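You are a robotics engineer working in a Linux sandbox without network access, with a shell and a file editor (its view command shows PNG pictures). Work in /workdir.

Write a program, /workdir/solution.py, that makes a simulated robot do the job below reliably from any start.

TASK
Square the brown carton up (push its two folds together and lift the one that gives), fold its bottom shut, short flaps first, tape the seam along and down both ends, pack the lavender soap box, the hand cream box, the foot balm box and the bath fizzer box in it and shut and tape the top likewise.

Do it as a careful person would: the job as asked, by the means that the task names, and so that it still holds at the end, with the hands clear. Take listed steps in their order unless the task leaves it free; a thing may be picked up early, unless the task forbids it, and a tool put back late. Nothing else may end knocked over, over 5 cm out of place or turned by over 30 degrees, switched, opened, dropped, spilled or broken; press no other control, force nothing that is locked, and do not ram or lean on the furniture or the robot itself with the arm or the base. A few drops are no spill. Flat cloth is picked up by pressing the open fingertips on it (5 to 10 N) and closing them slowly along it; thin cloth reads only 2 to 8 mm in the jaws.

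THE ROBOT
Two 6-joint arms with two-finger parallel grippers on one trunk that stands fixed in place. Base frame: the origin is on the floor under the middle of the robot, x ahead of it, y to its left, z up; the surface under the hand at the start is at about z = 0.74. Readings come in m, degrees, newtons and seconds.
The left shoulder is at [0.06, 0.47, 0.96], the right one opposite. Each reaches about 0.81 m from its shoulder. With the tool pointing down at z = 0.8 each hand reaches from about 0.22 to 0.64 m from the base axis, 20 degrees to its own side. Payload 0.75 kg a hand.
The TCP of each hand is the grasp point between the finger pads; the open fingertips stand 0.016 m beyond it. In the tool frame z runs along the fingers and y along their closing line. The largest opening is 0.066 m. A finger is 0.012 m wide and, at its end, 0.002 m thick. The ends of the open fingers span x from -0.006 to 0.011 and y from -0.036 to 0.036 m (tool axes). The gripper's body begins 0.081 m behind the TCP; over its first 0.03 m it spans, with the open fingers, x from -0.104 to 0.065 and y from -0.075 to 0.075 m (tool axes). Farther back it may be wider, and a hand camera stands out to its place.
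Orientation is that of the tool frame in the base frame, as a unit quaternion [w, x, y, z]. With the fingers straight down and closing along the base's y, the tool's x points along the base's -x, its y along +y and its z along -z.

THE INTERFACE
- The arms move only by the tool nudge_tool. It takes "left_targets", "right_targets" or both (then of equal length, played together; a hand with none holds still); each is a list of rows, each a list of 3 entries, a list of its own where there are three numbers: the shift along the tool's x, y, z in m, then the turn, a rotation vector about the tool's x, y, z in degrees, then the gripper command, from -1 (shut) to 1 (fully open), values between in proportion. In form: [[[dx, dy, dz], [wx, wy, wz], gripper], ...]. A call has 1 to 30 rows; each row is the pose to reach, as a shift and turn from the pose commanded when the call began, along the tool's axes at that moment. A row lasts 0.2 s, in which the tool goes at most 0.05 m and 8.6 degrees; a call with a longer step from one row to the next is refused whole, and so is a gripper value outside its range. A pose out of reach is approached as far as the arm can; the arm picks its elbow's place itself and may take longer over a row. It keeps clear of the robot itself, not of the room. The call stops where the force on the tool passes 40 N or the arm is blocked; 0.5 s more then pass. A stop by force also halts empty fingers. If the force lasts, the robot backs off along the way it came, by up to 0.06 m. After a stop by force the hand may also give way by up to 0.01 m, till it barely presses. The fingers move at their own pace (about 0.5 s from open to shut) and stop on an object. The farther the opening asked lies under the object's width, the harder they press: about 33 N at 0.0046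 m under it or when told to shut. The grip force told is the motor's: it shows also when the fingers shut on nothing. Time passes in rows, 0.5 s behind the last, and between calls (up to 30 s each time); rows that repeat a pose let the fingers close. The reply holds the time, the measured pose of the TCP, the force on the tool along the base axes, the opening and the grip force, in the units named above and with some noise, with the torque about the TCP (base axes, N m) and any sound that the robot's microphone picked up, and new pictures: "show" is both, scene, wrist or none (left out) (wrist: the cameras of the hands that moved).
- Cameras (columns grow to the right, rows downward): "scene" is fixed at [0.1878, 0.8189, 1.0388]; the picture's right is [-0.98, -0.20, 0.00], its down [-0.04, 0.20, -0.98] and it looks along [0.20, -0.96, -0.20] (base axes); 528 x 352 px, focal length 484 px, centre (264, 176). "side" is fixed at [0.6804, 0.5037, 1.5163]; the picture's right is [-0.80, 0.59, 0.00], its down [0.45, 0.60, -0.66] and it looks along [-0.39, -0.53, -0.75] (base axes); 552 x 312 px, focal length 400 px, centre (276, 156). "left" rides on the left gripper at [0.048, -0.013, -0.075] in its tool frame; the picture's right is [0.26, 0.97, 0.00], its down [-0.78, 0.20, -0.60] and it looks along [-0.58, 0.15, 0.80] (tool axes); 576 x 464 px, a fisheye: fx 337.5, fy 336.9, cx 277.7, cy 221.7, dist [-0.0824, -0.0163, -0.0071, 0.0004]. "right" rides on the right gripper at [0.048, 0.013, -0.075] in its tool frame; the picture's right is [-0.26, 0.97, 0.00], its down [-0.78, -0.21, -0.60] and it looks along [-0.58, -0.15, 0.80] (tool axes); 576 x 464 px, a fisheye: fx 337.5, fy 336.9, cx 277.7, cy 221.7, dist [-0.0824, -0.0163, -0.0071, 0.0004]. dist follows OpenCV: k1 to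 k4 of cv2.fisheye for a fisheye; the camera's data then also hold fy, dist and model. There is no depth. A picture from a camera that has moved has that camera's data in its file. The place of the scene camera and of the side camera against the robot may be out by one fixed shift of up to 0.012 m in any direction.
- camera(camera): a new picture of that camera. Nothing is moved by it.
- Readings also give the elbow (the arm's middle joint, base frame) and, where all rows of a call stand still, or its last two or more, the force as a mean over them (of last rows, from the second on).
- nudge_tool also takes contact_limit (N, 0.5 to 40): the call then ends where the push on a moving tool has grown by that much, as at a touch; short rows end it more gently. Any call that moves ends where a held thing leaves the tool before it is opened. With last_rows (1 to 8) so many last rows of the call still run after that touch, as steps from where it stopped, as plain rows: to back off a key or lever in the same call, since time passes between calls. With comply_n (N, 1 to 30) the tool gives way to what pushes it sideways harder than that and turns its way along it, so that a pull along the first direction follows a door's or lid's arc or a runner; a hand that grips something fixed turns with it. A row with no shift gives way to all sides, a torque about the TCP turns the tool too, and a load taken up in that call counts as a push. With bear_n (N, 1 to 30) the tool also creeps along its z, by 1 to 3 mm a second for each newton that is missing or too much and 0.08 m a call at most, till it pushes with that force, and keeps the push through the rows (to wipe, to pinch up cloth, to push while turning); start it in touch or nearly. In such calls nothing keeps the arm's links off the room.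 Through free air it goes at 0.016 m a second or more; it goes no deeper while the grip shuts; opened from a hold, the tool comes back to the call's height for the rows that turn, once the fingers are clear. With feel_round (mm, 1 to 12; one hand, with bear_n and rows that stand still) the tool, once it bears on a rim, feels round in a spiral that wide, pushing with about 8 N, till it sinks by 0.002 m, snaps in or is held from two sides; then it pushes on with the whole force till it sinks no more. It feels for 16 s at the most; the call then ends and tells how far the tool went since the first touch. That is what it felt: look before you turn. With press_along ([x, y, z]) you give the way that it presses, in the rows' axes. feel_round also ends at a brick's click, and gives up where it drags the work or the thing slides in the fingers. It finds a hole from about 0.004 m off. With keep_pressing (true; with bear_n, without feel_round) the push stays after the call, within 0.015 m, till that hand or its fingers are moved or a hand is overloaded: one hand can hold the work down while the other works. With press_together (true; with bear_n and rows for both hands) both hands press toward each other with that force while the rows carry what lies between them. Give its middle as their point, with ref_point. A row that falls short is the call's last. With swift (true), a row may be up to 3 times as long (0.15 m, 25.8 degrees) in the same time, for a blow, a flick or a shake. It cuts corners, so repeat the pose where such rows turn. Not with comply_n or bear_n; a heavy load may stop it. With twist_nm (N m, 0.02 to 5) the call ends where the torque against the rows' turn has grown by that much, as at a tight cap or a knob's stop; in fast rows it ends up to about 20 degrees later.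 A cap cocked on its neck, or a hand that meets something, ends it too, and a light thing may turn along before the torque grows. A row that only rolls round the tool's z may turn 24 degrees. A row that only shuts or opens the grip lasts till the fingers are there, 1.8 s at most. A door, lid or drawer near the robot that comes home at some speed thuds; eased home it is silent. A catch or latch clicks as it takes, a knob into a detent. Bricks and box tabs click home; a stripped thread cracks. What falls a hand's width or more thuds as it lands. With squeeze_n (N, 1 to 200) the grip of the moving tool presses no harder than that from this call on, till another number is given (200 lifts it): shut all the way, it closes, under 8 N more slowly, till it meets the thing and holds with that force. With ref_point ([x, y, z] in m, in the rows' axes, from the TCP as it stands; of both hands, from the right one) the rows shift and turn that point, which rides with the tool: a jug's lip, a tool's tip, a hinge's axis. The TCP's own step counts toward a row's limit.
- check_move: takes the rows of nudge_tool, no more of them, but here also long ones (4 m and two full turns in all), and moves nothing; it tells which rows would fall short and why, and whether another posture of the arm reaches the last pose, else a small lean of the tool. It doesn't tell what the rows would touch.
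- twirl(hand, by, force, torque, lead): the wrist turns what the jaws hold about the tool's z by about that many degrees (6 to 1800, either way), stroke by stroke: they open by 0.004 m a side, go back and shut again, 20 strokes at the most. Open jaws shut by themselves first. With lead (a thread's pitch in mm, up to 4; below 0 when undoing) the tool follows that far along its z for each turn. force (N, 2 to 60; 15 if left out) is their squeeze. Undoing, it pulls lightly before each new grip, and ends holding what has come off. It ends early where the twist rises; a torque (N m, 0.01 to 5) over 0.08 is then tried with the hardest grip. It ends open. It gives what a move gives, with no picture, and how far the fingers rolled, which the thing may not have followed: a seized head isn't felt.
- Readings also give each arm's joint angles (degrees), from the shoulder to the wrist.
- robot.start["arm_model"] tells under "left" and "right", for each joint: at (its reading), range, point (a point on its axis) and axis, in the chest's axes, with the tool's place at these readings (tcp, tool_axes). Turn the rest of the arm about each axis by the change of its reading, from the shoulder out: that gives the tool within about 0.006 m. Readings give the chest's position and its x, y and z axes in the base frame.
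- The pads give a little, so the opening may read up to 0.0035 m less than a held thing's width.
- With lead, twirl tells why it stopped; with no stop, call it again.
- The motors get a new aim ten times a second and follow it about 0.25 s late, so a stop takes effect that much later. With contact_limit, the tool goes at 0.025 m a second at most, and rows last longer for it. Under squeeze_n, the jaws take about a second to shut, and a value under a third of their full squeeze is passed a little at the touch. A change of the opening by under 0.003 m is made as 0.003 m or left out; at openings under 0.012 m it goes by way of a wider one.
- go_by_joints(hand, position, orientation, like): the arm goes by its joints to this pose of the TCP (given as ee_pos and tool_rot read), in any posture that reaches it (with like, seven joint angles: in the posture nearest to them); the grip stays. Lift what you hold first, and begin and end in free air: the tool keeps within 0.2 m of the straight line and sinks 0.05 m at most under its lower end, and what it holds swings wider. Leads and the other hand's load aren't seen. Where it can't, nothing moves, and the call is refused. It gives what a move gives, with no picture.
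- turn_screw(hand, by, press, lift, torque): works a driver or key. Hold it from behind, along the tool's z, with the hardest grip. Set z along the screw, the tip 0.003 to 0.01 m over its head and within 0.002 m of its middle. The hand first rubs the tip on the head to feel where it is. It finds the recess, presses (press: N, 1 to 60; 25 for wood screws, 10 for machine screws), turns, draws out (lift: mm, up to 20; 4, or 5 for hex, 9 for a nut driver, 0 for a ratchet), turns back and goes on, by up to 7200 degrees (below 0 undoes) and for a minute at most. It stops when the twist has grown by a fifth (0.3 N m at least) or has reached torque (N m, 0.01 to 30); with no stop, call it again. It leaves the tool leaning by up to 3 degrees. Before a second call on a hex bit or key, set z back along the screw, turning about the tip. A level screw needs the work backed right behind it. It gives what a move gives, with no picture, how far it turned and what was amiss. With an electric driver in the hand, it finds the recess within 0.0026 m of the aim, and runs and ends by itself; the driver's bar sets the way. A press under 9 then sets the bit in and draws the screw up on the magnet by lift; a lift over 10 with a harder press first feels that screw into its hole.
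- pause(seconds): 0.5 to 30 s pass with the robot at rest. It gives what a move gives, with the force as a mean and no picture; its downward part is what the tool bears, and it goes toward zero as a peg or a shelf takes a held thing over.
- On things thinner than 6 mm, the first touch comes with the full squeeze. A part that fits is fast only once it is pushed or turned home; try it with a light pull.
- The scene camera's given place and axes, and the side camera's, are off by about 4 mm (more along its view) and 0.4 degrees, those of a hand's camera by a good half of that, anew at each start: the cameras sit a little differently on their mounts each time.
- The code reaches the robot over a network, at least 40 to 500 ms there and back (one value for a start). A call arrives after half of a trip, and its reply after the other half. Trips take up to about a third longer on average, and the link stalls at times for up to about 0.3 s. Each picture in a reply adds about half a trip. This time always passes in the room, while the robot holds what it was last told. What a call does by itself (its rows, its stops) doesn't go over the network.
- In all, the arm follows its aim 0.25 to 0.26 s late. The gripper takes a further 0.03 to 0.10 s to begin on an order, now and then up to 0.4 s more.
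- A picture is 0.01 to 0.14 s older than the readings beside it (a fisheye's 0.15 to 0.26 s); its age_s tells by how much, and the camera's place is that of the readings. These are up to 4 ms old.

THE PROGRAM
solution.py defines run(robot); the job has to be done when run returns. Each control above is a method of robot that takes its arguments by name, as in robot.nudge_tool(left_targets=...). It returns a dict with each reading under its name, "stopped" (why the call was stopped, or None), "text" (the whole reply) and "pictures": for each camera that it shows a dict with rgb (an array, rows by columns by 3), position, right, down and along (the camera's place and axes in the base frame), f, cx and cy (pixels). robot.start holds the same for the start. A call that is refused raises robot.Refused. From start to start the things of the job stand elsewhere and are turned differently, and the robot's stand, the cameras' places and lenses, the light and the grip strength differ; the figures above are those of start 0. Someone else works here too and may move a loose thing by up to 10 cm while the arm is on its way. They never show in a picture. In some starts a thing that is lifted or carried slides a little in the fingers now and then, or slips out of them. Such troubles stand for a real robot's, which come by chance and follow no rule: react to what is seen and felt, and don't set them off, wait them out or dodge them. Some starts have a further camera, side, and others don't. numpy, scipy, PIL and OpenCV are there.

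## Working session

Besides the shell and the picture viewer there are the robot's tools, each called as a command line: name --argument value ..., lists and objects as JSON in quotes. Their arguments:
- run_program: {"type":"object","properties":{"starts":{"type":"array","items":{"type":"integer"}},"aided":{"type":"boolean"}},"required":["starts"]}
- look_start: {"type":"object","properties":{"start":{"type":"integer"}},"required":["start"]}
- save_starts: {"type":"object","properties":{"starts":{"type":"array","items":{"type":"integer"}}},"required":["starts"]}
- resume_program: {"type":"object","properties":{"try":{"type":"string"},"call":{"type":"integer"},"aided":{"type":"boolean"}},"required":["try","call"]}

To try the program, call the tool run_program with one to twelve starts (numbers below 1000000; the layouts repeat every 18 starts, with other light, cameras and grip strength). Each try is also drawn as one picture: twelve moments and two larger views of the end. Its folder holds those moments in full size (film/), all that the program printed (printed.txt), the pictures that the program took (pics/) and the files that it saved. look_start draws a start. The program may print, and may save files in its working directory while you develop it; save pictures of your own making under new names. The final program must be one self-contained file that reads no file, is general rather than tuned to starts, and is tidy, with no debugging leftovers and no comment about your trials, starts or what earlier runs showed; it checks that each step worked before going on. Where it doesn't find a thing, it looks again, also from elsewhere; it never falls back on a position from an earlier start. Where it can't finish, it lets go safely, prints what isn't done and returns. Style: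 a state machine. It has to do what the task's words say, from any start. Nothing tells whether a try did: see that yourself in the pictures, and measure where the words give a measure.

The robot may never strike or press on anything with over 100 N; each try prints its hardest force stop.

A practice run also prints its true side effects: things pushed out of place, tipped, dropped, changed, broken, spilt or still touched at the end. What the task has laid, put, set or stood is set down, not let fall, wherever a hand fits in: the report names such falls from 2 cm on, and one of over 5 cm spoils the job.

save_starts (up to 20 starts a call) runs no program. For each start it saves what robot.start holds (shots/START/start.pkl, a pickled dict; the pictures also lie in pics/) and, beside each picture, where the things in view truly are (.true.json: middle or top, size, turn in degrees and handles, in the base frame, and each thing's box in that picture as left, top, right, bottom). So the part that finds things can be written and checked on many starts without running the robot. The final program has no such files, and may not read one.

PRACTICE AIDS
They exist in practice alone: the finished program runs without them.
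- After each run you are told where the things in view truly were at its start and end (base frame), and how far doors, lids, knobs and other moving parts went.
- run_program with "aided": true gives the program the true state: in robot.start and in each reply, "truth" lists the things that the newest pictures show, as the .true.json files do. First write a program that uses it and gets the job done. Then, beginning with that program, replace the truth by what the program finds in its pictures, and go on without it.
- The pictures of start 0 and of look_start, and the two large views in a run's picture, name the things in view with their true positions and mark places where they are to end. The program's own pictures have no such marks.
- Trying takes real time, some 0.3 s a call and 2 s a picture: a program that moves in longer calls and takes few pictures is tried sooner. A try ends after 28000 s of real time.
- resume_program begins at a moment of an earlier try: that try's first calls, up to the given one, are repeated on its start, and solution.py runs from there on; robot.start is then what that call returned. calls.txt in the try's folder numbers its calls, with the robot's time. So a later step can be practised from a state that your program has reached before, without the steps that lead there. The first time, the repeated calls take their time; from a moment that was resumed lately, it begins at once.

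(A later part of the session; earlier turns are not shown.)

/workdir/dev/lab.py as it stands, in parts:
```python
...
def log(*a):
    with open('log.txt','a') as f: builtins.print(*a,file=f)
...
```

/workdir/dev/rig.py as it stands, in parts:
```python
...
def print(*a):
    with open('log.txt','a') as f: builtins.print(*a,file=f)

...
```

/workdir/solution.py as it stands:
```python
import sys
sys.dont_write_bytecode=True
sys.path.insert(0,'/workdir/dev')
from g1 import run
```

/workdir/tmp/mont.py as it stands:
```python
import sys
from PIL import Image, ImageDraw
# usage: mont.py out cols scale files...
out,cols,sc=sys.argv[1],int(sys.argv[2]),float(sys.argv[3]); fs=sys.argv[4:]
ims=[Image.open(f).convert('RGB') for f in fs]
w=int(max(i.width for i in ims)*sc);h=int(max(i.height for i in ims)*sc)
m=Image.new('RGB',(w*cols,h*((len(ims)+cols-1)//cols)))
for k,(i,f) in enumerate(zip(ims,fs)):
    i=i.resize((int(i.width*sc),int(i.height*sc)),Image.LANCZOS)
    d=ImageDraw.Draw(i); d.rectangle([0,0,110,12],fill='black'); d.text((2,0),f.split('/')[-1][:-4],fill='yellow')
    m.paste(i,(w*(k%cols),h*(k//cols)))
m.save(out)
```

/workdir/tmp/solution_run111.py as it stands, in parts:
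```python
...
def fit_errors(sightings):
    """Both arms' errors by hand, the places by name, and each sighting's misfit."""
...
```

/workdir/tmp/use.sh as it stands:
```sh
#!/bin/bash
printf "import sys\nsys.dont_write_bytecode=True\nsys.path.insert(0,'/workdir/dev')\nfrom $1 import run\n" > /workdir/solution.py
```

```bash
cd /workdir && sed -n 1,215p src/70_bench.py; cat src/40_flat.py
```

```text
# ----------------------------------------------------------- the workbench

PARKED = {"left": Pose((0.30, 0.42, 1.06), aim(0)), "right": Pose((0.30, -0.45, 1.06), aim(0))}
LOW_THINGS = Block(Pose(), (-1, -2, 0), (2, 2, TABLE + 0.06))


class Workbench(Rig):
    """The arms with what is known of the things on the table, and the ways to find, reach and shift these."""

    def __init__(self, robot):
        super().__init__(robot)
        self.table, self.flat, self.carton, self.tray, self.gun = LOW_THINGS, None, None, None, None
        self.boxes, self.views, self.sightings = {}, [], []
        self.tray_home = self.gun_home = None

    # Keeping clear.

    def obstacles(self, *without):
        """All that is not in a hand. Until the small things have been found, one layer stands for them."""
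        if self.gun is None:
            return [STAND, self.table, LOW_THINGS]
        things = {name: [Block(place, *box_block(BOXES[name]))] for name, place in self.boxes.items()}
        things["tray"] = [Block(self.tray, *TRAY_BLOCK)]
        things["tape gun"] = [Block(self.gun, *part) for part in GUN_PARTS]
        things["carton"] = self.carton.blocks() if self.carton else [Block(self.flat, *FLAT_BLOCK)]
        without += (self.left.holds, self.right.holds)
        return [STAND, self.table] + [block for name, blocks in things.items() if name not in without
                                      for block in blocks]

    def clearance(self, points, *without):
        return min(block.distance(points) for block in self.obstacles(*without))

    def ease(self, plan, *without, besides=()):
        """How comfortably a plan can be carried out: 1 is ample, 0 is not at all."""
        tracks = []
        for hand, _, poses in plan:
            tracks.append(best_track(self.arms[hand], poses))
            if tracks[-1] is None:
                return 0.0
        blocks, least = self.obstacles(*without) + list(besides), min(1.0, *map(comfort, tracks))
        for (hand, points, _), track in zip(plan, tracks):
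            for q in track:
                least = min(least, Space(self.arms[hand], blocks, points).room(q) / 0.015)
                if least <= 0:
                    return 0.0
        return least

    def space(self, hand):
        arm = self.arms[hand]
        return Space(arm, [TABLE_TOP] + self.obstacles(), np.vstack([hand_points(arm.opening), arm.load]),
                     self.arms[OTHER[hand]])

    def travel(self, hand, goal, alone=True):
        """Bring an arm round all obstacles into a posture.

        Where it works alone, an idle other arm makes way if it has to."""
        other, stopped = self.arms[OTHER[hand]], None
        for _ in range(3):
            self.anchor(hand)
            space = self.space(hand)
            route = space.route(goal)
            idle = alone and not other.holds and other.target.gap(PARKED[other.hand])[0] > 0.02
            if idle and (stopped or not route or space.crowded(goal)):
                self.go(other.hand, [PARKED[other.hand]], alone=False)
                route = self.space(hand).route(goal)
            expect(route, f"the {hand} hand finds no way to {np.round(self.arms[hand].place(goal).p, 3)}")
            stopped = self.swing(hand, route)
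            if stopped != FELL_SHORT:
                break
        expect(not stopped, f"the {hand} hand was stopped on its way: {stopped}")

    def go(self, hand, poses, opening=None, alone=True):
        """Bring a hand to the first of these poses, in a posture that reaches the others too."""
        track = best_track(self.arms[hand], poses, -0.5)
        expect(track, f"the {hand} hand cannot reach {np.round(poses[0].p, 3)}")
        if opening is not None and opening != self.arms[hand].opening:
            self.grip(hand, opening, 2)
        self.travel(hand, track[0], alone)

    def take_up(self, plan, openings):
        """Bring the hands to where a plan begins, in the other order if the first bars the way."""
        starts = [(hand, poses, opening) for (hand, _, poses), opening in zip(plan, openings)]
        self.go(*starts[0])
        for second in starts[1:]:
            try:
                self.go(*second, alone=False)
            except Trouble:
                self.park(starts[0][0])
                self.go(*second)
                self.go(*starts[0], alone=False)

    def park(self, hand):
        self.go(hand, [PARKED[hand]])

    def rise(self, *hands, height=0.06):
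        """Stop pressing and go straight up."""
        self.move(**{hand: [self.arms[hand].pose, self.arms[hand].pose.shifted(0, 0, height)] for hand in hands},
                  speed=0.08)

    def work(self, touch, frame, *stages, **options):
        """Take both hands through some stages of a piece of work."""
        stopped = self.lead(*both(touch, frame, *stages), **options)
        if stopped and "left the tool" in stopped:
            stopped = self.lead(*both(touch, frame, stages[-1]), **options)
        expect(not stopped or "left the tool" in stopped, f"the hands were stopped: {stopped}")

    # Finding things.

    def inspect(self, hand, points, count=1):
        """Pictures of some points from different sides, taken with little travel."""
        arm, views = self.arms[hand], []
        if arm.opening != OPEN:
            self.grip(hand, OPEN, 2)
        postures = viewing_postures(self.space(hand), points, (0.26, 0.39), 30, 0.75)
        while postures and len(views) < count:
            self.travel(hand, min(postures, key=lambda q: np.abs(q - arm.q).max()))
            views.append(self.look(hand))
            postures = [q for q in postures if np.linalg.norm(arm.place(q).p - arm.target.p) > 0.1]
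        return views

    def sight(self, hand, name, count):
        """Look at the flat carton or the tray from several postures. Returns how many of the looks told its place."""
        shape, sight = {"flat": (flat_edges()[0][::6], sight_flat), "tray": (TRAY_SHAPE, sight_tray)}[name]
        place, found = getattr(self, name), 0
        self.grip(hand, OPEN, 1)
        space = self.space(hand)
        for q in telling_tour(space, viewing_postures(space, place @ shape, (0.21, 0.35), 70), count + 4):
            self.travel(hand, q)
            view = self.look(hand)
            self.views.append(view)
            camera = sight(view, place)
            if camera is not None:
                self.sightings.append(Sighting(hand, view.joints, view.mount, camera, name))
                found += 1
            if found == count:
                break
        self.park(hand)
        return found

    def forget(self, name):
        """The flat carton or the tray no longer lies where it was sighted."""
        self.sightings = [s._replace(place=f"{name} until {len(self.sightings)}") if s.place == name else s
                          for s in self.sightings]

    def learn(self):
        """Work out the arms' errors, and where the flat carton and the tray lie, from all sightings so far."""
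        self.sightings, (errors, places, _) = explain(self.sightings)
        for hand, arm in self.arms.items():
            arm.q = arm.q + errors[hand][:6] - arm.errors[:6]
            arm.errors = errors[hand]
        for view in self.views:
            view.pose = true_camera(view.hand, view.joints, view.mount, errors[view.hand])
        self.flat, self.tray = places.get("flat", self.flat), places.get("tray", self.tray)

    def find_tray(self, views):
        guess = max((spot_tray(view, self.tray.p, 0.3) for view in views), key=lambda found: found[1])[0]
        guess = moved(guess, 0, 0, 180 * (abs(wrap(guess.yaw - self.tray.yaw)) > 90))
        x, share, _ = fit_outline(views, is_not_mat, lambda x: [moved(guess, *x) @ TRAY_SHAPE],
                                  vec(0.02, 0.02, 6), crisp=False)
        expect(share > 0.4, "the tray does not show")
        self.shift_tray(moved(guess, *x))

    def shift_tray(self, place):
        self.boxes = {name: place @ self.tray.inv() @ box for name, box in self.boxes.items()}
        self.tray = place

    def find_boxes(self, views, names):
        """Find these boxes on the tray or round it, with more pictures if need be."""
        for name in reversed(names):
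            expected, others = self.boxes.get(name), {other: place
                                                      for other, place in self.boxes.items() if other != name}
            for reach in (0.17, 0.17, 0.3, 0.4):
                views = views or self.inspect("left", self.tray @ TRAY_SHAPE, 3)
                place, score = find_box(views, BOXES[name], self.tray.p, reach, self.table, others, expected)
                if is_sure(place, score, expected, 0.015):
                    break
                expected, others, views = place, {}, []
            else:
                raise Trouble(f"the {name} does not show")
            self.boxes[name] = place

    def find_tray_and_boxes(self):
        views = self.inspect("left", self.tray @ TRAY_SHAPE, 3)
        self.find_tray(views)
        self.find_boxes(views, [name for name in BOXES if name in self.boxes])

    def find_gun(self, views):
        """Find the tape gun, however it lies, in these pictures or with more."""
        place = around = self.gun or GUN_PLACE
        marks = np.vstack([GUN_SHAPE[0], GUN_SHAPE[1][::6]])
        for shift in ((0, 0), (0.05, 0.17), (0, -0.17), (-0.12, 0), (0.05, 0.3), (0, 0)):
            if len(views) < 7:
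                views = views + self.inspect("right", place @ marks, 3)
            found, share = spot_gun(views, around.p)
            if share > 0.5:
                flat = abs(found.R[2, 2]) > 0.97 and (found @ ROLL)[2] < TABLE + 0.04
                self.gun = fit_gun(views, laid_flat(found))[0] if flat else found
                return
            views, place = views[-3:], found if share > 0.2 else moved(around, *shift, 0)
        raise Trouble("the tape gun does not show")

    def find_carton(self, skew=3.0, guesses=()):
        """Measure the opened carton with two pictures, from the hands that are free. Returns the pictures.

        Shut and bottom up, it has the outline that it has upright and open; then the tape tells which it is."""
        hands = [hand for hand in HANDS if not self.arms[hand].holds]
        for enough in (0.55, 0.45, 0.38):
            views = [view for hand in hands for view in self.inspect(hand, self.carton.points(), 2 // len(hands))]
            expect(views, "there is no view of the carton")
            fits = [guess.search(views, skew)[:2] for guess in (self.carton, *guesses)]
            if len({carton.depth for carton, _ in fits}) > 1:
                fits = [(carton, share) for carton, share in fits
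                        if not carton.stands()


# --------------------------------------------------------- the flat carton
# Its frame lies on the table under the middle of the front wall, which faces down. x runs from the near fold
# (front wall to left wall) to the far fold (right wall to back wall); the bottom flaps lie toward -y.

LENGTH, WIDTH, FLAP, BOARD = 0.2, 0.14, 0.07, 0.0035
NEAR_FOLD, FAR_FOLD, FLAT_TOP = -0.1, 0.239, 0.0125
FLAT_MIDDLE = vec(0.0695, 0, FLAT_TOP)
FLAT_BLOCK = ((NEAR_FOLD, -0.121, 0), (FAR_FOLD, 0.121, FLAT_TOP))


def flat_edges():
    """Points on the upper layer's edges, their outward normals, and which of them lie on the slots."""
    lines = [((-0.1, -0.042), (-0.1, 0.042), (-1, 0), False), ((0.239, -0.046), (0.239, 0.046), (1, 0), False)]
    for s in (1, -1):
        lines += [((-0.09, s * 0.1175), (0.03, s * 0.1175), (0, s), False),
                  ((0.048, s * 0.121), (0.23, s * 0.121), (0, s), False),
                  ((-0.097, s * 0.056), (-0.097, s * 0.112), (-1, 0), False),
                  ((0.236, s * 0.056), (0.236, s * 0.115), (1, 0), False),
                  ((0.0364, s * 0.056), (0.0364, s * 0.112), (1, 0), True),
                  ((0.0418, s * 0.056), (0.0418, s * 0.115), (-1, 0), True)]
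    points, outward, slot = [], [], []
    for a, b, normal, is_slot in lines:
        for x, y in np.linspace(a, b, int(np.hypot(b[0] - a[0], b[1] - a[1]) / 0.006)):
            points.append((x, y, np.interp(x, (-0.1, 0.039), (0.0075, FLAT_TOP))))
            outward.append((*normal, 0))
            slot.append(is_slot)
    return np.array(points), np.array(outward, float), np.array(slot)


def spot_flat(view, near=(0.4, -0.2), reach=0.42):
    """The flat carton's rough place, in either of its two senses, and how well it shows."""
    grid = plan_grid(on_table(*near[:2], 0), reach, 0.005, FLAT_TOP)
    place, score = match_plan(view.sample(view.evidence(is_flat_carton), grid), grid,
                              [corners_of(*FLAT_BLOCK) - FLAT_MIDDLE], range(-180, 0, 3))
    return place @ Pose((-FLAT_MIDDLE[0], 0, 0)), score


def camera_over_flat(view, guess):
    """Fit the camera to the flat carton's edges.

    Returns its pose in the carton's frame and the edge points that fit."""
    points, outward, slot = flat_edges()
    image, start, x = view.colours()[..., 0], guess.inv() @ view.pose, np.zeros(6)

    def pose(x):
        return Pose(start.p + x[3:], from_rotvec(x[:3]) @ start.R)

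    def misfit(x):
        across = ((view.project(points[used], pose(x)) - found[used]) * normal[used]).sum(1)
        return np.r_[across, x[:3] / 6, x[3:] / 0.03]

    for span in (20, 14, 8, 8, 4, 3, 3):
        pixels = view.project(points, pose(x))
        normal = unit(view.project(points + 0.001 * outward @ rot_z(-90), pose(x)) - pixels)[:, ::-1] * (-1, 1)
        found, used = find_edges(view, image, pixels, normal, span, 12)
        used &= ~slot | (span < 6)
        x = least_squares(misfit, x, loss="soft_l1", f_scale=span / 8, max_nfev=12).x
    fits = np.zeros(len(points), bool)
    fits[used] = np.abs(misfit(x)[:-6]) < 1.2
    return pose(x), fits


def sight_flat(view, near):
    """The camera's pose in the flat carton's frame, or None where the picture doesn't show enough of it."""
    _, outward, slot = flat_edges()
    guess = spot_flat(view, near @ FLAT_MIDDLE, 0.31)[0]
    seen = [camera_over_flat(view, place) for place in (guess, guess @ Pose((2 * FLAT_MIDDLE[0], 0, 0), rot_z(180)))]
    pose, fits = max(seen, key=lambda s: s[1].sum() + 3 * s[1][slot].sum())
    sides = [(fits & ~slot & (outward @ n > 0.5)).sum() for n in ((1, 0, 0), (-1, 0, 0), (0, 1, 0), (0, -1, 0))]
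    return pose if fits.sum() > 85 and fits[slot].sum() > 8 and sorted(sides)[1] > 6 else None


# ---------------------------------------------------------------- the tray
# Its frame lies on the table under its middle, x along its length.

TRAY_FLOOR = 0.004
TRAY_BLOCK = ((-0.145, -0.095, 0), (0.145, 0.095, 0.012))
TRAY_SHAPE = np.array([(sx * (x + 0.012 * c), sy * (y + 0.012 * s), z)
                       for x, y, z in ((0.133, 0.083, 0.0105), (0.126, 0.076, 0))
                       for c, s in map(cos_sin, (0, 45, 90)) for sx in (-1, 1) for sy in (-1, 1)])


def spot_tray(view, near=(0.42, 0.2), reach=0.4):
    """The tray's rough place and how well it shows."""
    grid = plan_grid(on_table(*near[:2], 0), reach, 0.005, 0.008)
    return match_plan(view.sample(view.evidence(is_tray), grid), grid, [TRAY_SHAPE], range(0, 180, 3))


def sight_tray(view, near):
    """The camera's pose in the tray's frame, or None where the picture doesn't show enough of it."""
    guess = spot_tray(view, near.p, 0.28)[0]
    guess = guess @ Pose(R=rot_z(180 * (abs(wrap(guess.yaw - near.yaw)) > 90)))

    def place(x):
        return guess @ Pose(x[:3], from_rotvec(x[3:]))

    x, share, count = fit_outline([view], is_not_mat, lambda x: [place(x) @ TRAY_SHAPE],
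                                  vec(0.03, 0.03, 0.03, 6, 6, 6), crisp=False)
    return place(x).inv() @ view.pose if share > 0.62 and share * count > 85 else None
```

```bash
cd /workdir && python3 tmp/rc.py 112 61 111 120; python3 tmp/rc.py 112 53 124 136; grep -n -A12 "^def dragging" src/61_touches.py; grep -n -A22 "^class Touch" src/61_touches.py; cat tmp/a56.py | head -20; sed -n '/^Sighting/,$p' src/50_views.py
```

```text
111 l [484 390 974] e[-1 -1 -9] F[4 -1 0] q5=93 r [298 -450 1062] e[-2 0 -1] F[-1 0 -1] q5=89
112 l [470 92 868] e[-16 -299 -115] F[-5 3 0] q5=60 r [298 -450 1062] e[-2 0 -1] F[0 0 1] q5=89
113 l [384 -47 823] e[-86 -137 -43] F[-2 4 2] q5=43 r [298 -450 1062] e[-2 0 -1] F[0 0 0] q5=89
114 l [384 -47 823] e[0 1 1] F[-1 4 2] q5=43 r [298 -450 1062] e[-2 0 -1] F[-1 0 -2] q5=90
115 l [384 -48 823] e[-1 0 1] F[-1 3 2] q5=43 r [347 -297 827] e[47 153 -236] F[2 -1 2] q5=30
116 l [384 -48 766] e[-1 0 -56] F[0 0 2] q5=37 r [345 -292 771] e[0 7 -51] F[0 0 2] q5=23
117 l [384 -46 764] e[1 -1 2] F[1 -3 0] q5=37 r [347 -294 770] e[2 3 3] F[-3 0 1] q5=23
118 l [385 -46 763] e[0 -2 -5] F[-3 6 19] q5=36 r [348 -294 767] e[0 5 1] F[-8 -3 24] q5=22
119 l [389 -52 770] e[10 -16 32] F[2 -3 -1] q5=36 r [350 -293 767] e[7 8 13] F[-1 0 0] q5=22
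124 l [386 289 1024] e[-1 -1 1] F[1 -1 1] q5=103 r [301 -449 1059] e[-1 1 -1] F[1 0 0] q5=89
125 l [465 36 872] e[78 -254 -150] F[-4 5 1] q5=59 r [301 -449 1059] e[-1 1 -1] F[0 0 0] q5=89
126 l [419 -86 822] e[-46 -121 -47] F[-3 6 2] q5=41 r [301 -449 1059] e[-1 1 -1] F[0 -1 0] q5=89
127 l [419 -86 822] e[2 1 3] F[-1 4 2] q5=41 r [301 -449 1059] e[-1 1 -1] F[-1 1 0] q5=89
128 l [419 -87 822] e[2 1 2] F[-2 2 2] q5=41 r [339 -323 826] e[37 127 -233] F[0 0 2] q5=29
129 l [418 -86 764] e[0 2 -55] F[-4 7 4] q5=36 r [339 -320 771] e[2 6 -51] F[0 0 2] q5=23
130 l [418 -86 762] e[1 1 0] F[0 -1 4] q5=35 r [340 -323 770] e[4 1 3] F[0 1 1] q5=22
131 l [419 -87 762] e[4 -2 6] F[-5 10 18] q5=35 r [340 -322 767] e[4 4 1] F[-8 -5 27] q5=22
132 l [420 -89 764] e[9 -12 32] F[0 1 -2] q5=35 r [343 -319 768] e[10 8 13] F[-1 0 0] q5=22
133 l [419 -89 762] e[-1 6 -16] F[-1 3 14] q5=35 r [343 -319 767] e[-2 3 -1] F[-2 -2 16] q5=22
134 l [331 16 766] e[-80 94 30] F[4 -5 2] q5=18 r [372 -220 767] e[36 105 8] F[-2 -6 8] q5=19
135 l [330 18 835] e[5 -2 75] F[1 -1 -3] q5=23 r [373 -223 837] e[7 -6 77] F[1 0 -3] q5=28
24:def dragging(way, point, R):
25-    """A shut hand comes down on a point of a thing and takes it along a way."""
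26-    spots = [place @ point for place in way]
27-    return ([Touch(Pose(), FINGERTIP, R, spots[0] + (0, 0, height)) for height in (0.065, 0.008, 0)]
28-            + [Touch(Pose(), FINGERTIP, R, b, 4 * unit(b - a + 1e-9)) for a, b in zip(spots, spots[1:])])
29-
30-
31-# Squaring, in the flat carton's frame. `near` is where the left hand has found the near fold.
32-
33-def backstop(flat, x, z, push=0, press=0):
34-    """The left fingertips behind the near fold."""
35-    return Touch(flat, (0.004, -0.002, 0.016), aim(0, 41, -90), (x, 0, z), (push, 0, -press))
36-
import sys,glob,pickle; sys.dont_write_bytecode=True; sys.path.insert(0,'/workdir/dev')
from lab import *
import re
for d in sorted(glob.glob('/workdir/runs/107_*')):
    t=re.search(r'SNAP fold_long_flaps call \d+ t ([\d.]+)',open(d+'/log.txt').read()).group(1)
    for f in glob.glob('/workdir/snaps/%s_*'%t):
        j,label,*_=pickle.load(open(f,'rb'))
        if label!='fold_long_flaps': continue
        c=j.carton; plan=folding_plan(c.rim,c.outermost())+taping_plan(c.rim)
        print(d[-7:],c.rim.p,round(c.rim.yaw),'rest %.2f'%min(j.ease(plan,'carton'),j.turning_ease(c)),'brace',[round(j.ease([p],'carton'),2) for p in bracing_plan(c.rim)])
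Sighting = namedtuple("Sighting", "hand joints mount camera place")


def viewing_postures(space, points, distances, count, share=0.62):
    """Postures, drawn at random, from which a hand's camera sees at least a share of these points."""
    arm, lens, found = space.arm, space.arm.lens, []
    middle = (points.min(0) + points.max(0)) / 2
    for _ in range(9000):
        R = aim(RANDOM.uniform(-180, 180), RANDOM.uniform(0, 80), RANDOM.uniform(-180, 180))
        sight = R @ lens.mount.R @ unit(vec(RANDOM.uniform(-0.1, 0.1), RANDOM.uniform(-0.3, 0.05), 1))
        pose = placed(lens.mount.p, R, middle - sight * RANDOM.uniform(*distances))
        q = arm.solve(pose) if sight[2] < -0.6 else None
        if q is None or q[2] < 35 or not 20 < q[4] < 112 or abs(q[3]) > 85:
            continue
        if lens.shows(lens.project(points, pose @ lens.mount)).mean() >= share and space.room(q) > 0.03:
            found.append(q)
            if len(found) == count:
                break
    return found


def telling_tour(space, postures, count):
    """Those of the postures that tell most about the arm's errors, in an order that can be travelled."""
    arm = space.arm

    def slopes(q):
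        exact = true_camera(arm.hand, q, arm.lens.mount, np.zeros(15))
        off = [true_camera(arm.hand, q, arm.lens.mount, e) @ exact.inv() for e in 0.01 * np.diag(ERROR_SPREAD)]
        middle = exact @ vec(0, 0, 0.27)
        return 100 * np.array([np.r_[(o @ middle - middle) / 0.0008, to_rotvec(o.R) / 0.2] for o in off])

    gains = [s @ s.T for s in map(slopes, postures)]
    known, last, tour = np.eye(15), arm.q, []
    for _ in range(count):
        worth = [np.linalg.slogdet(known + g)[1] - np.abs(q - last).max() / 300 for g, q in zip(gains, postures)]
        best = next((i for i in np.argsort(worth)[::-1] if not tour or space.passable(last, postures[i], (0, 0))), None)
        if best is None:
            break
        known, last = known + gains.pop(best), postures.pop(best)
        tour.append(last)
    return tour


def fit_errors(sightings):
    """Both arms' errors by hand, the places by name, and each sighting's misfit."""
    first = {s.place: true_camera(*s[:3], np.zeros(15)) @ s.camera.inv() for s in sightings}
    aims = [s.camera @ vec(0, 0, 0.27) for s in sightings]

    def unpack(x):
        errors = {hand: x[15 * i:15 * i + 15] * ERROR_SPREAD for i, hand in enumerate(HANDS)}
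        return errors, {name: on_table(*x[30 + 3 * i:33 + 3 * i] * (0.01, 0.01, 1)) for i, name in enumerate(first)}

    def misfit(x):
        (errors, places), rows = unpack(x), []
        for s, point in zip(sightings, aims):
            off = places[s.place].inv() @ true_camera(*s[:3], errors[s.hand]) @ s.camera.inv()
            rows += [(off @ point - point) / 0.0008, to_rotvec(off.R) / 0.2]
        for hand, q in USUAL_POSTURE.items():
            rows.append((forward(hand, q + errors[hand][:6]).p + errors[hand][6:9] - forward(hand, q).p) / 0.005)
        return np.concatenate(rows + [x[:30]])

    x = np.r_[np.zeros(30), np.ravel([(*100 * place.p[:2], place.yaw) for place in first.values()])]
    for loss in ("linear", "soft_l1"):
        x = least_squares(misfit, x, loss=loss, f_scale=2.0, max_nfev=8).x
    return *unpack(x), np.linalg.norm(misfit(x)[:6 * len(sightings)].reshape(-1, 6), axis=1)


def explain(sightings):
    """Fit the errors; where they don't fit, allow for a thing having been moved between two sightings.

    Returns the sightings, with a new name for such a thing's earlier place, and the fit."""
    best = sightings, fit_errors(sightings)
    if best[1][2].max() > 12:
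        seen = [best[1][1][s.place].inv() @ true_camera(*s[:3], best[1][0][s.hand]) @ s.camera.inv() for s in sightings]
        jumps = [(a.place == b.place) * np.dot(p.gap(q), (1, 0.002))
                 for a, b, p, q in zip(sightings, sightings[1:], seen, seen[1:])]
        for cut in np.argsort(jumps)[::-1][:3]:
            name = sightings[cut].place
            other = [s._replace(place=f"{name} before {cut}") if i <= cut and s.place == name else s
                     for i, s in enumerate(sightings)]
            fit = fit_errors(other)
            if np.minimum(fit[2], 20).sum() < 0.75 * np.minimum(best[1][2], 20).sum():
                best = other, fit
    return best
```

```bash
cd /workdir && sed -n 113,135p runs/111_start53/calls.txt | tr '\n' ';'; cat > dev/peek.py <<'EOF'
def run(robot):
    r=robot.start
    for h in ('left','right'): print(h,r.get(h+'_ee_pos'),r.get(h+'_ft_force'),r.get(h+'_width'))
    print(r['stopped'])
EOF
bash tmp/use.sh peek; grep -n -A25 "^class Touch" src/*.py | cut -d- -f3- ; sed -n '/def eased/,/^$/p' src/70_bench.py
cat > tmp/a58.py <<'EOF'
import sys,re,glob; sys.path.insert(0,'/workdir/dev')
from sol import *
for d in sorted(glob.glob('/workdir/runs/10[27]_*')+glob.glob('/workdir/runs/112_*')):
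    R=np.loadtxt(d+'/rec.txt'); S=[(s,int(n)) for s,n in re.findall(r'SNAP (\w+) call (\d+)',open(d+'/log.txt').read())]+[('end',9999)]
    o=d[-11:]
    for (s,a),(_,b) in zip(S,S[1:]):
        r=R[(R[:,0]>a)&(R[:,0]<b)]
        if len(r):
            F=np.linalg.norm(r[:,14:17],axis=1)
            if F.max()>26: o+=' %s:%s%d'%(s,'lr'[int(r[F.argmax(),1])],F.max())
    print(o)
EOF
python3 tmp/a58.py
```

```text
113 260.6 s camera;114 263.3 s nudge_tool;115 264.7 s pause;116 264.9 s camera;117 269.6 s nudge_tool;118 276.1 s nudge_tool;119 279.1 s nudge_tool;120 280.7 s nudge_tool;121 286.0 s nudge_tool;122 287.8 s nudge_tool;123 289.0 s nudge_tool;124 291.4 s nudge_tool;125 293.9 s nudge_tool;126 295.2 s nudge_tool;127 297.6 s nudge_tool;128 299.0 s nudge_tool;129 301.4 s nudge_tool;130 307.9 s nudge_tool;131 310.1 s nudge_tool;132 311.6 s nudge_tool;133 315.5 s nudge_tool;134 316.8 s pause;135 317.1 s camera;src/10_geometry.py:100:class Touch(Pose):
    """The tool pose that brings a point of the tool to a place in a frame, where it is to push with a force."""

    def __init__(self, frame, point, R, at, force=(0, 0, 0)):
        pose = frame @ placed(point, R, at)
        super().__init__(pose.p, pose.R)
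        self.point, self.at, self.force = np.array(point, float), frame @ at, frame.R @ force

    def amended(self, shift=0.0, press=0.0):
        return Touch(Pose(), self.point, self.R, self.at + shift, self.force - (0, 0, press))


def on_table(x, y, yaw):
    return Pose((x, y, TABLE), rot_z(yaw))


def moved(place, x, y, yaw):
    """A place shifted over the table and turned about itself."""
    return Pose(place.p + (x, y, 0), rot_z(yaw) @ place.R)


def bearing(v):
    return np.degrees(np.arctan2(v[1], v[0]))


def aim(heading, tilt=0.0, roll=0.0):
    def eased(self, hand, frame, force):
        """The frame of a piece of work, raised so far that a hand pressing down in it does so with no more
        than this force."""
        arm = self.arms[hand]
        return frame.shifted(0, 0, -min(arm.lack(force), 0) * np.linalg.inv(arm.stiffness(FINGERTIP))[2, 2])

102_start36 straighten:r27 fold_long_flaps:l28 fetch_gun:l27 tape:l28 tape_end:l29 return_gun:l29 fold_long_flaps:l30 fetch_gun:l30 tape:l30 tape_end:l29 return_gun:l29
102_start37
102_start39 straighten:r27
102_start40 straighten:r28
102_start42 align_flat:r27 straighten:r29 tape:l27 tape_end:l27 return_gun:l26 tape:l26 tape_end:l26 return_gun:l26
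102_start43 open_flat:r29 straighten:r27 fold_long_flaps:l26
102_start44 straighten:r28
102_start45
102_start46 straighten:r27 fold_long_flaps:l26 fetch_gun:l27 tape:l28 tape_end:l30 return_gun:l29 fold_long_flaps:l32 fetch_gun:l29 tape:l29 tape_end:l28 return_gun:l28
102_start47
107_start37 open_flat:r27 tape:l27
107_start41 straighten:r32
107_start44 straighten:r27
107_start45 open_flat:r27 straighten:r32
107_start47 open_flat:r27 straighten:r27 fold_long_flaps:l27 fetch_gun:l27 tape:l32 tape_end:l30 return_gun:l29 fold_long_flaps:l29 fetch_gun:l29 tape:l28 tape_end:l27 return_gun:l27
107_start48 straighten:r27
107_start49 straighten:r29 tape:l26
107_start50 straighten:r29
107_start51 straighten:r27 tape:l27 tape_end:l26 return_gun:l26 fold_long_flaps:l26
107_start52 straighten:r30
112_start53 align_flat:r28
112_start61
```

resume_program --try "111_start53" --call 255

```text
start 53: the program ran to its end; ended at 600 s after 0 calls; force stops 1, the hardest at 42 N; side effects: care tray was pushed out of place; care cream is still touched; picture: runs/113_start53/film.png
truly, at the start (base frame, m): lavender soap box middle [0.462, 0.116, 0.759], turned 159.0 degrees; brown carton inside top [0.388, -0.148, 0.813], turned -118.0 degrees; hand cream box middle [0.426, 0.039, 0.761], turned 159.0 degrees; foot balm box middle [0.336, 0.171, 0.758], turned 159.0 degrees; bath fizzer box middle [0.297, 0.095, 0.769], turned 159.0 degrees; grey gift tray middle [0.384, 0.104, 0.746], turned 159.0 degrees; brown carton left bottom flap middle [0.369, -0.103, 0.748], turned to 0.0 degrees (shut 90.0, open 0.0); brown carton front bottom flap middle [0.351, -0.128, 0.742], turned to 0.0 degrees (shut 90.0, open 0.0); brown carton left wall middle [0.442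, -0.142, 0.748], turned to 2.0 degrees (shut 90.0, open 0.0); brown carton back bottom flap middle [0.285, -0.251, 0.751], turned to 0.0 degrees (shut 90.0, open 0.0); brown carton right bottom flap middle [0.274, -0.279, 0.744], turned to -0.0 degrees (shut 90.0, open 0.0); brown carton back wall middle [0.361, -0.292, 0.751], turned to 178.0 degrees (shut 90.0, open 0.0); brown carton right wall middle [0.346, -0.318, 0.744], turned to 2.0 degrees (shut 90.0, open 0.0); brown carton back top flap middle [0.437, -0.333, 0.751], turned to 0.0 degrees (shut 90.0, open 0.0); brown carton left top flap middle [0.514, -0.181, 0.748], turned to 0.0 degrees (shut 90.0, open 0.0); brown carton front top flap middle [0.503, -0.21, 0.742], turned to 0.0 degrees (shut 90.0, open 0.0)
truly, at the end (base frame, m): lavender soap box middle [0.476, 0.304, 0.759], turned 159.0 degrees; brown carton inside top [0.395, -0.144, 0.813], turned -119.0 degrees; hand cream box middle [0.446, 0.225, 0.763], turned 159.0 degrees; foot balm box middle [0.349, 0.358, 0.758], turned 159.0 degrees; bath fizzer box middle [0.311, 0.282, 0.769], turned 159.0 degrees; grey gift tray middle [0.398, 0.291, 0.746], turned 159.0 degrees; red pajama shorts middle [0.689, 0.21, 0.773], its own corners (two of the hem, then the upper outer ends) [[0.643, 0.221, 0.741], [0.652, 0.091, 0.741], [0.756, 0.092, 0.746], [0.782, 0.24, 0.742]], the middle of its top edge [0.709, 0.135, 0.741], 18% lying open; tape gun middle [0.433, -0.524, 0.769], turned 12.0 degrees; brown carton left bottom flap middle [0.376, -0.1, 0.748], turned to 0.0 degrees (shut 90.0, open 0.0); brown carton front bottom flap middle [0.358, -0.124, 0.742], turned to 0.0 degrees (shut 90.0, open 0.0); brown carton right top flap middle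 [0.425, -0.355, 0.744], turned to -0.0 degrees (shut 90.0, open 0.0); brown carton left wall middle [0.449, -0.139, 0.748], turned to 2.0 degrees (shut 90.0, open 0.0); brown carton right wall middle [0.353, -0.315, 0.744], turned to 2.0 degrees (shut 90.0, open 0.0); brown carton back top flap middle [0.443, -0.33, 0.751], turned to 0.0 degrees (shut 90.0, open 0.0); brown carton back wall middle [0.367, -0.289, 0.751], turned to 178.0 degrees (shut 90.0, open 0.0); brown carton right bottom flap middle [0.281, -0.276, 0.744], turned to -0.0 degrees (shut 90.0, open 0.0)
truly, parts that move: brown carton left bottom flap turns from 90 (shut) to 0 (open) degrees: 0 at the start, 0 to 0 on the way, 0 at the end; brown carton front bottom flap turns from 90 (shut) to 0 (open) degrees: 0 at the start, 0 to 0 on the way, 0 at the end; brown carton left wall turns from 90 (shut) to 0 (open) degrees: 2 at the start, 2 to 2 on the way, 2 at the end; brown carton back bottom flap turns from 90 (shut) to 0 (open) degrees: 0 at the start, 0 to 0 on the way, 0 at the end; brown carton right bottom flap turns from 90 (shut) to 0 (open) degrees: -0 at the start, -0 to -0 on the way, -0 at the end; brown carton back wall turns from 90 (shut) to 0 (open) degrees: 178 at the start, 178 to 178 on the way, 178 at the end; brown carton right wall turns from 90 (shut) to 0 (open) degrees: 2 at the start, 2 to 2 on the way, 2 at the end; brown carton back top flap turns from 90 (shut) to 0 (open) degrees: 0 at the start, 0 to 0 on the way, 0 at the end
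left [0.3999, 0.2705, 0.7896] [0.1, 1.1, 5.0] 0.0002
right [0.269, -0.6679, 0.9319] [-0.1, 0.1, -0.4] 0.0656
stopped in row 5 (left hand): the force on the tool passed its limit at 42 N (the readings are from after the stop); the commanded pose is now the measured one
```

```bash
cd /workdir && python3 tmp/rc.py 112 53 103 113 l; sed -n 1,22p src/62_boxes.py; sed -n 380,400p src/70_bench.py | tail -8; cat > tmp/a59.py <<'EOF'
import sys,glob,pickle; sys.dont_write_bytecode=True; sys.path.insert(0,'/workdir/dev')
from lab import *
import re
def load(d,state,k=0):
    t=re.findall(r'SNAP %s call \d+ t ([\d.]+)'%state,open('/workdir/runs/'+d+'/log.txt').read())[k]
    for f in sorted(glob.glob('/workdir/snaps/%s_*'%t),key=os.path.getmtime)[::-1]:
        j,label,*_=pickle.load(open(f,'rb'))
        if label==state: return j
if __name__=='__main__':
  for d in ['112_start53','112_start61']+[os.path.basename(x) for x in sorted(glob.glob('/workdir/runs/107_*'))]:
    for s in ('clear_tray','open_flat'):
        try: j=load(d,s)
        except IndexError: continue
        m=fit_errors(j.sightings)[2]; L=np.array([x.hand=='left' for x in j.sightings])
        print(d,s[:5],np.round(j.left.errors[:6],1),np.round(1e3*j.left.errors[6:9]),np.round(m[L]).astype(int))
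EOF
python3 tmp/a59.py; python3 tmp/mont.py /tmp/m.png 2 1 runs/111_start53/pics/292_left.png runs/111_start53/pics/295_left.png; python3 -c "
from PIL import Image
a=Image.open('/workdir/runs/113_start53/film.png'); b=Image.open('/tmp/m.png'); print(a.size)
c=Image.new('RGB',(1280,864)); c.paste(b,(0,0)); c.paste(a.crop((0,a.height-400,1280,a.height)),(0,464)); c.save('/tmp/m.png')"
```

```text
103 l [299 419 1058] e[1 -1 -2] F[1 0 0] q5=89
104 l [391 117 821] e[92 -302 -239] F[-4 4 1] q5=52
105 l [390 117 765] e[-2 -1 -53] F[1 -1 2] q5=44
106 l [388 119 761] e[0 -1 2] F[-1 2 1] q5=44
107 l [388 118 759] e[1 -3 3] F[-4 4 20] q5=44
108 l [389 116 760] e[6 -10 19] F[-1 1 0] q5=44
109 l [390 117 759] e[-2 0 -3] F[-1 1 18] q5=43
110 l [392 306 759] e[10 179 18] F[3 -5 7] q5=29
111 l [392 305 830] e[1 -14 75] F[1 0 -4] q5=41
112 l [393 306 830] e[-5 -1 -5] F[0 0 -4] q5=41
113 l [290 256 940] e[-107 -50 104] F[0 -1 -3] q5=67


# --------------------------------------------------------------- the boxes
# A box's frame lies in the middle of its underside, x along its length. It is gripped across its width.
# seat: x, y and yaw in the carton; lean: about its length, away from a near wall; rake: of the hand toward its end.

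def is_pink(r, g, b):
    return np.minimum(np.minimum(r - g, r - b) - 0.05, b - g + 0.005) / 0.03


def is_purple(r, g, b):
    return np.minimum(np.minimum(r - g - 0.01, b - g - 0.02), b - r + 0.015) / 0.02


def is_green(r, g, b):
    return np.minimum(g - r - 0.09, g - b - 0.04) / 0.03


def is_yellow(r, g, b):
    return np.minimum(g - b - 0.15, r - g + 0.02) / 0.04


            grips = ((spot, R) for spot in spots for R in axes
                     if all(box.distance(placed(FINGERTIP, R, self.tray @ spot) @ fingers) > gap for box in boxes))
            if self.slide(way, {hand: islice(grips, 60)}, 11, *own, riders=boxes):
                return self.shift_tray(goal)
        raise Trouble("neither hand can slide the tray")

    def lead_flap(self, plans):
        """Pinch a flap, follow the easiest of some plans and let go. Returns False if none will do."""
112_start53 clear [ 0.1 -0.7  0.4 -4.2 -2.9 -2.6] [ 3. 13.  1.] [ 3  2 17  3 11  3 17  2]
112_start53 open_ [ 1.1 -0.5  0.1 -4.3 -2.6 -3.3] [-3.  6. -1.] [ 2  2 20  2 14  3 18  2  6  5  3]
112_start61 clear [-0.  -0.8  0.6  0.6 -1.4 -0.4] [-2.  1.  0.] [ 4  3 12  2 14  3  4  2  2]
107_start37 clear [ 0.1 -1.   0.4 -2.5  2.1 -1.3] [10. -1. -4.] [ 6 14  5  1  3  9  1  4  2]
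107_start37 open_ [-0.1 -0.9  0.4 -2.5  2.1 -1.3] [13. -0. -3.] [ 5 14  6  1  2 10  2  4  2  4  3  4]
107_start41 clear [ 0.  -0.   0.2 -0.7  1.1 -1. ] [ 4. -2.  1.] [ 3  1 52  5  4  3  2  2  2]
107_start41 open_ [-0.4 -0.3  0.3 -0.7  1.1 -1.1] [10.  0.  0.] [ 2  2 51  5  6  2  2  2  2  8  3  3  3  2  3]
107_start44 clear [ 0.1 -0.2  0.3 -2.2 -2.2  3.6] [ 1.  8. -0.] [ 3  3  2  7  2 21  2 14  7]
107_start44 open_ [ 0.8 -0.3  0.3 -2.2 -2.3  3.9] [-5.  1. -1.] [ 2  4  3  7  1 21  2 14  7  1  5  1  2  2  1]
107_start45 clear [ 0.1  0.1 -0.4 -1.9 -0.7 -5. ] [ 2.  6. -1.] [1 1 1 2 7 3 3 2 3]
107_start45 open_ [ 0.8 -0.1 -0.3 -2.  -0.6 -5.1] [-3.  0. -2.] [2 1 1 3 7 3 3 2 3 5 2 4]
107_start47 clear [-0.1  0.7 -0.5  2.3  0.   0.4] [-6. -3.  2.] [ 3  9  3  6  4  6 59  2  2]
107_start47 open_ [-0.6  0.6 -0.5  2.3 -0.   0.7] [-4. -0.  2.] [ 3  9  3  6  5  6 58  2  2  4  2  4]
107_start48 clear [ 0.   0.1  0.1 -0.8 -1.9  0.8] [-2.  6.  2.] [2 2 4 2 1 6 7 3 4]
107_start48 open_ [ 0.2 -0.1  0.2 -0.8 -1.9  0.8] [-4.  2.  1.] [2 2 4 2 1 6 6 3 4 2 4 2]
107_start49 clear [ 0.1 -0.2  0.2 -1.6 -0.   1.8] [ 3.  2. -1.] [ 3  3 25 10  3  2  3  1  3]
107_start49 open_ [-0.2 -0.4  0.1 -1.6  0.   1.8] [ 6.  3. -2.] [ 2  2 25 10  3  2  3  1  3  3  2  3]
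107_start50 clear [-0.1  0.7 -1.   0.   0.3 -0.6] [-2.  3.  1.] [ 7 60  4  5  7  3  2  5  8]
107_start50 open_ [-0.3 -0.1 -0.5 -0.   0.2 -0.8] [ 1.  3. -1.] [ 4 62  2  5  5  5  4  6  5  8  4  8]
107_start51 clear [ 0.   0.1  0.1 -1.  -1.1  0.3] [-0.  4.  3.] [1 1 1 4 4 8 7 2 2]
107_start51 open_ [ 0.1 -0.1  0.1 -1.  -1.1  0.4] [-1.  5.  1.] [1 1 1 4 4 9 8 2 2 6 2 2]
107_start52 clear [ 0.1 -0.3  0.6 -2.9 -0.7 -1.6] [6. 5. 1.] [ 1  3 10  3  2  3  2  2  3]
107_start52 open_ [ 0.3 -0.4  0.6 -2.9 -0.7 -1.6] [7. 4. 1.] [ 1  3 10  3  2  3  3  2  3  3  1  2]
(1280, 1000)
```

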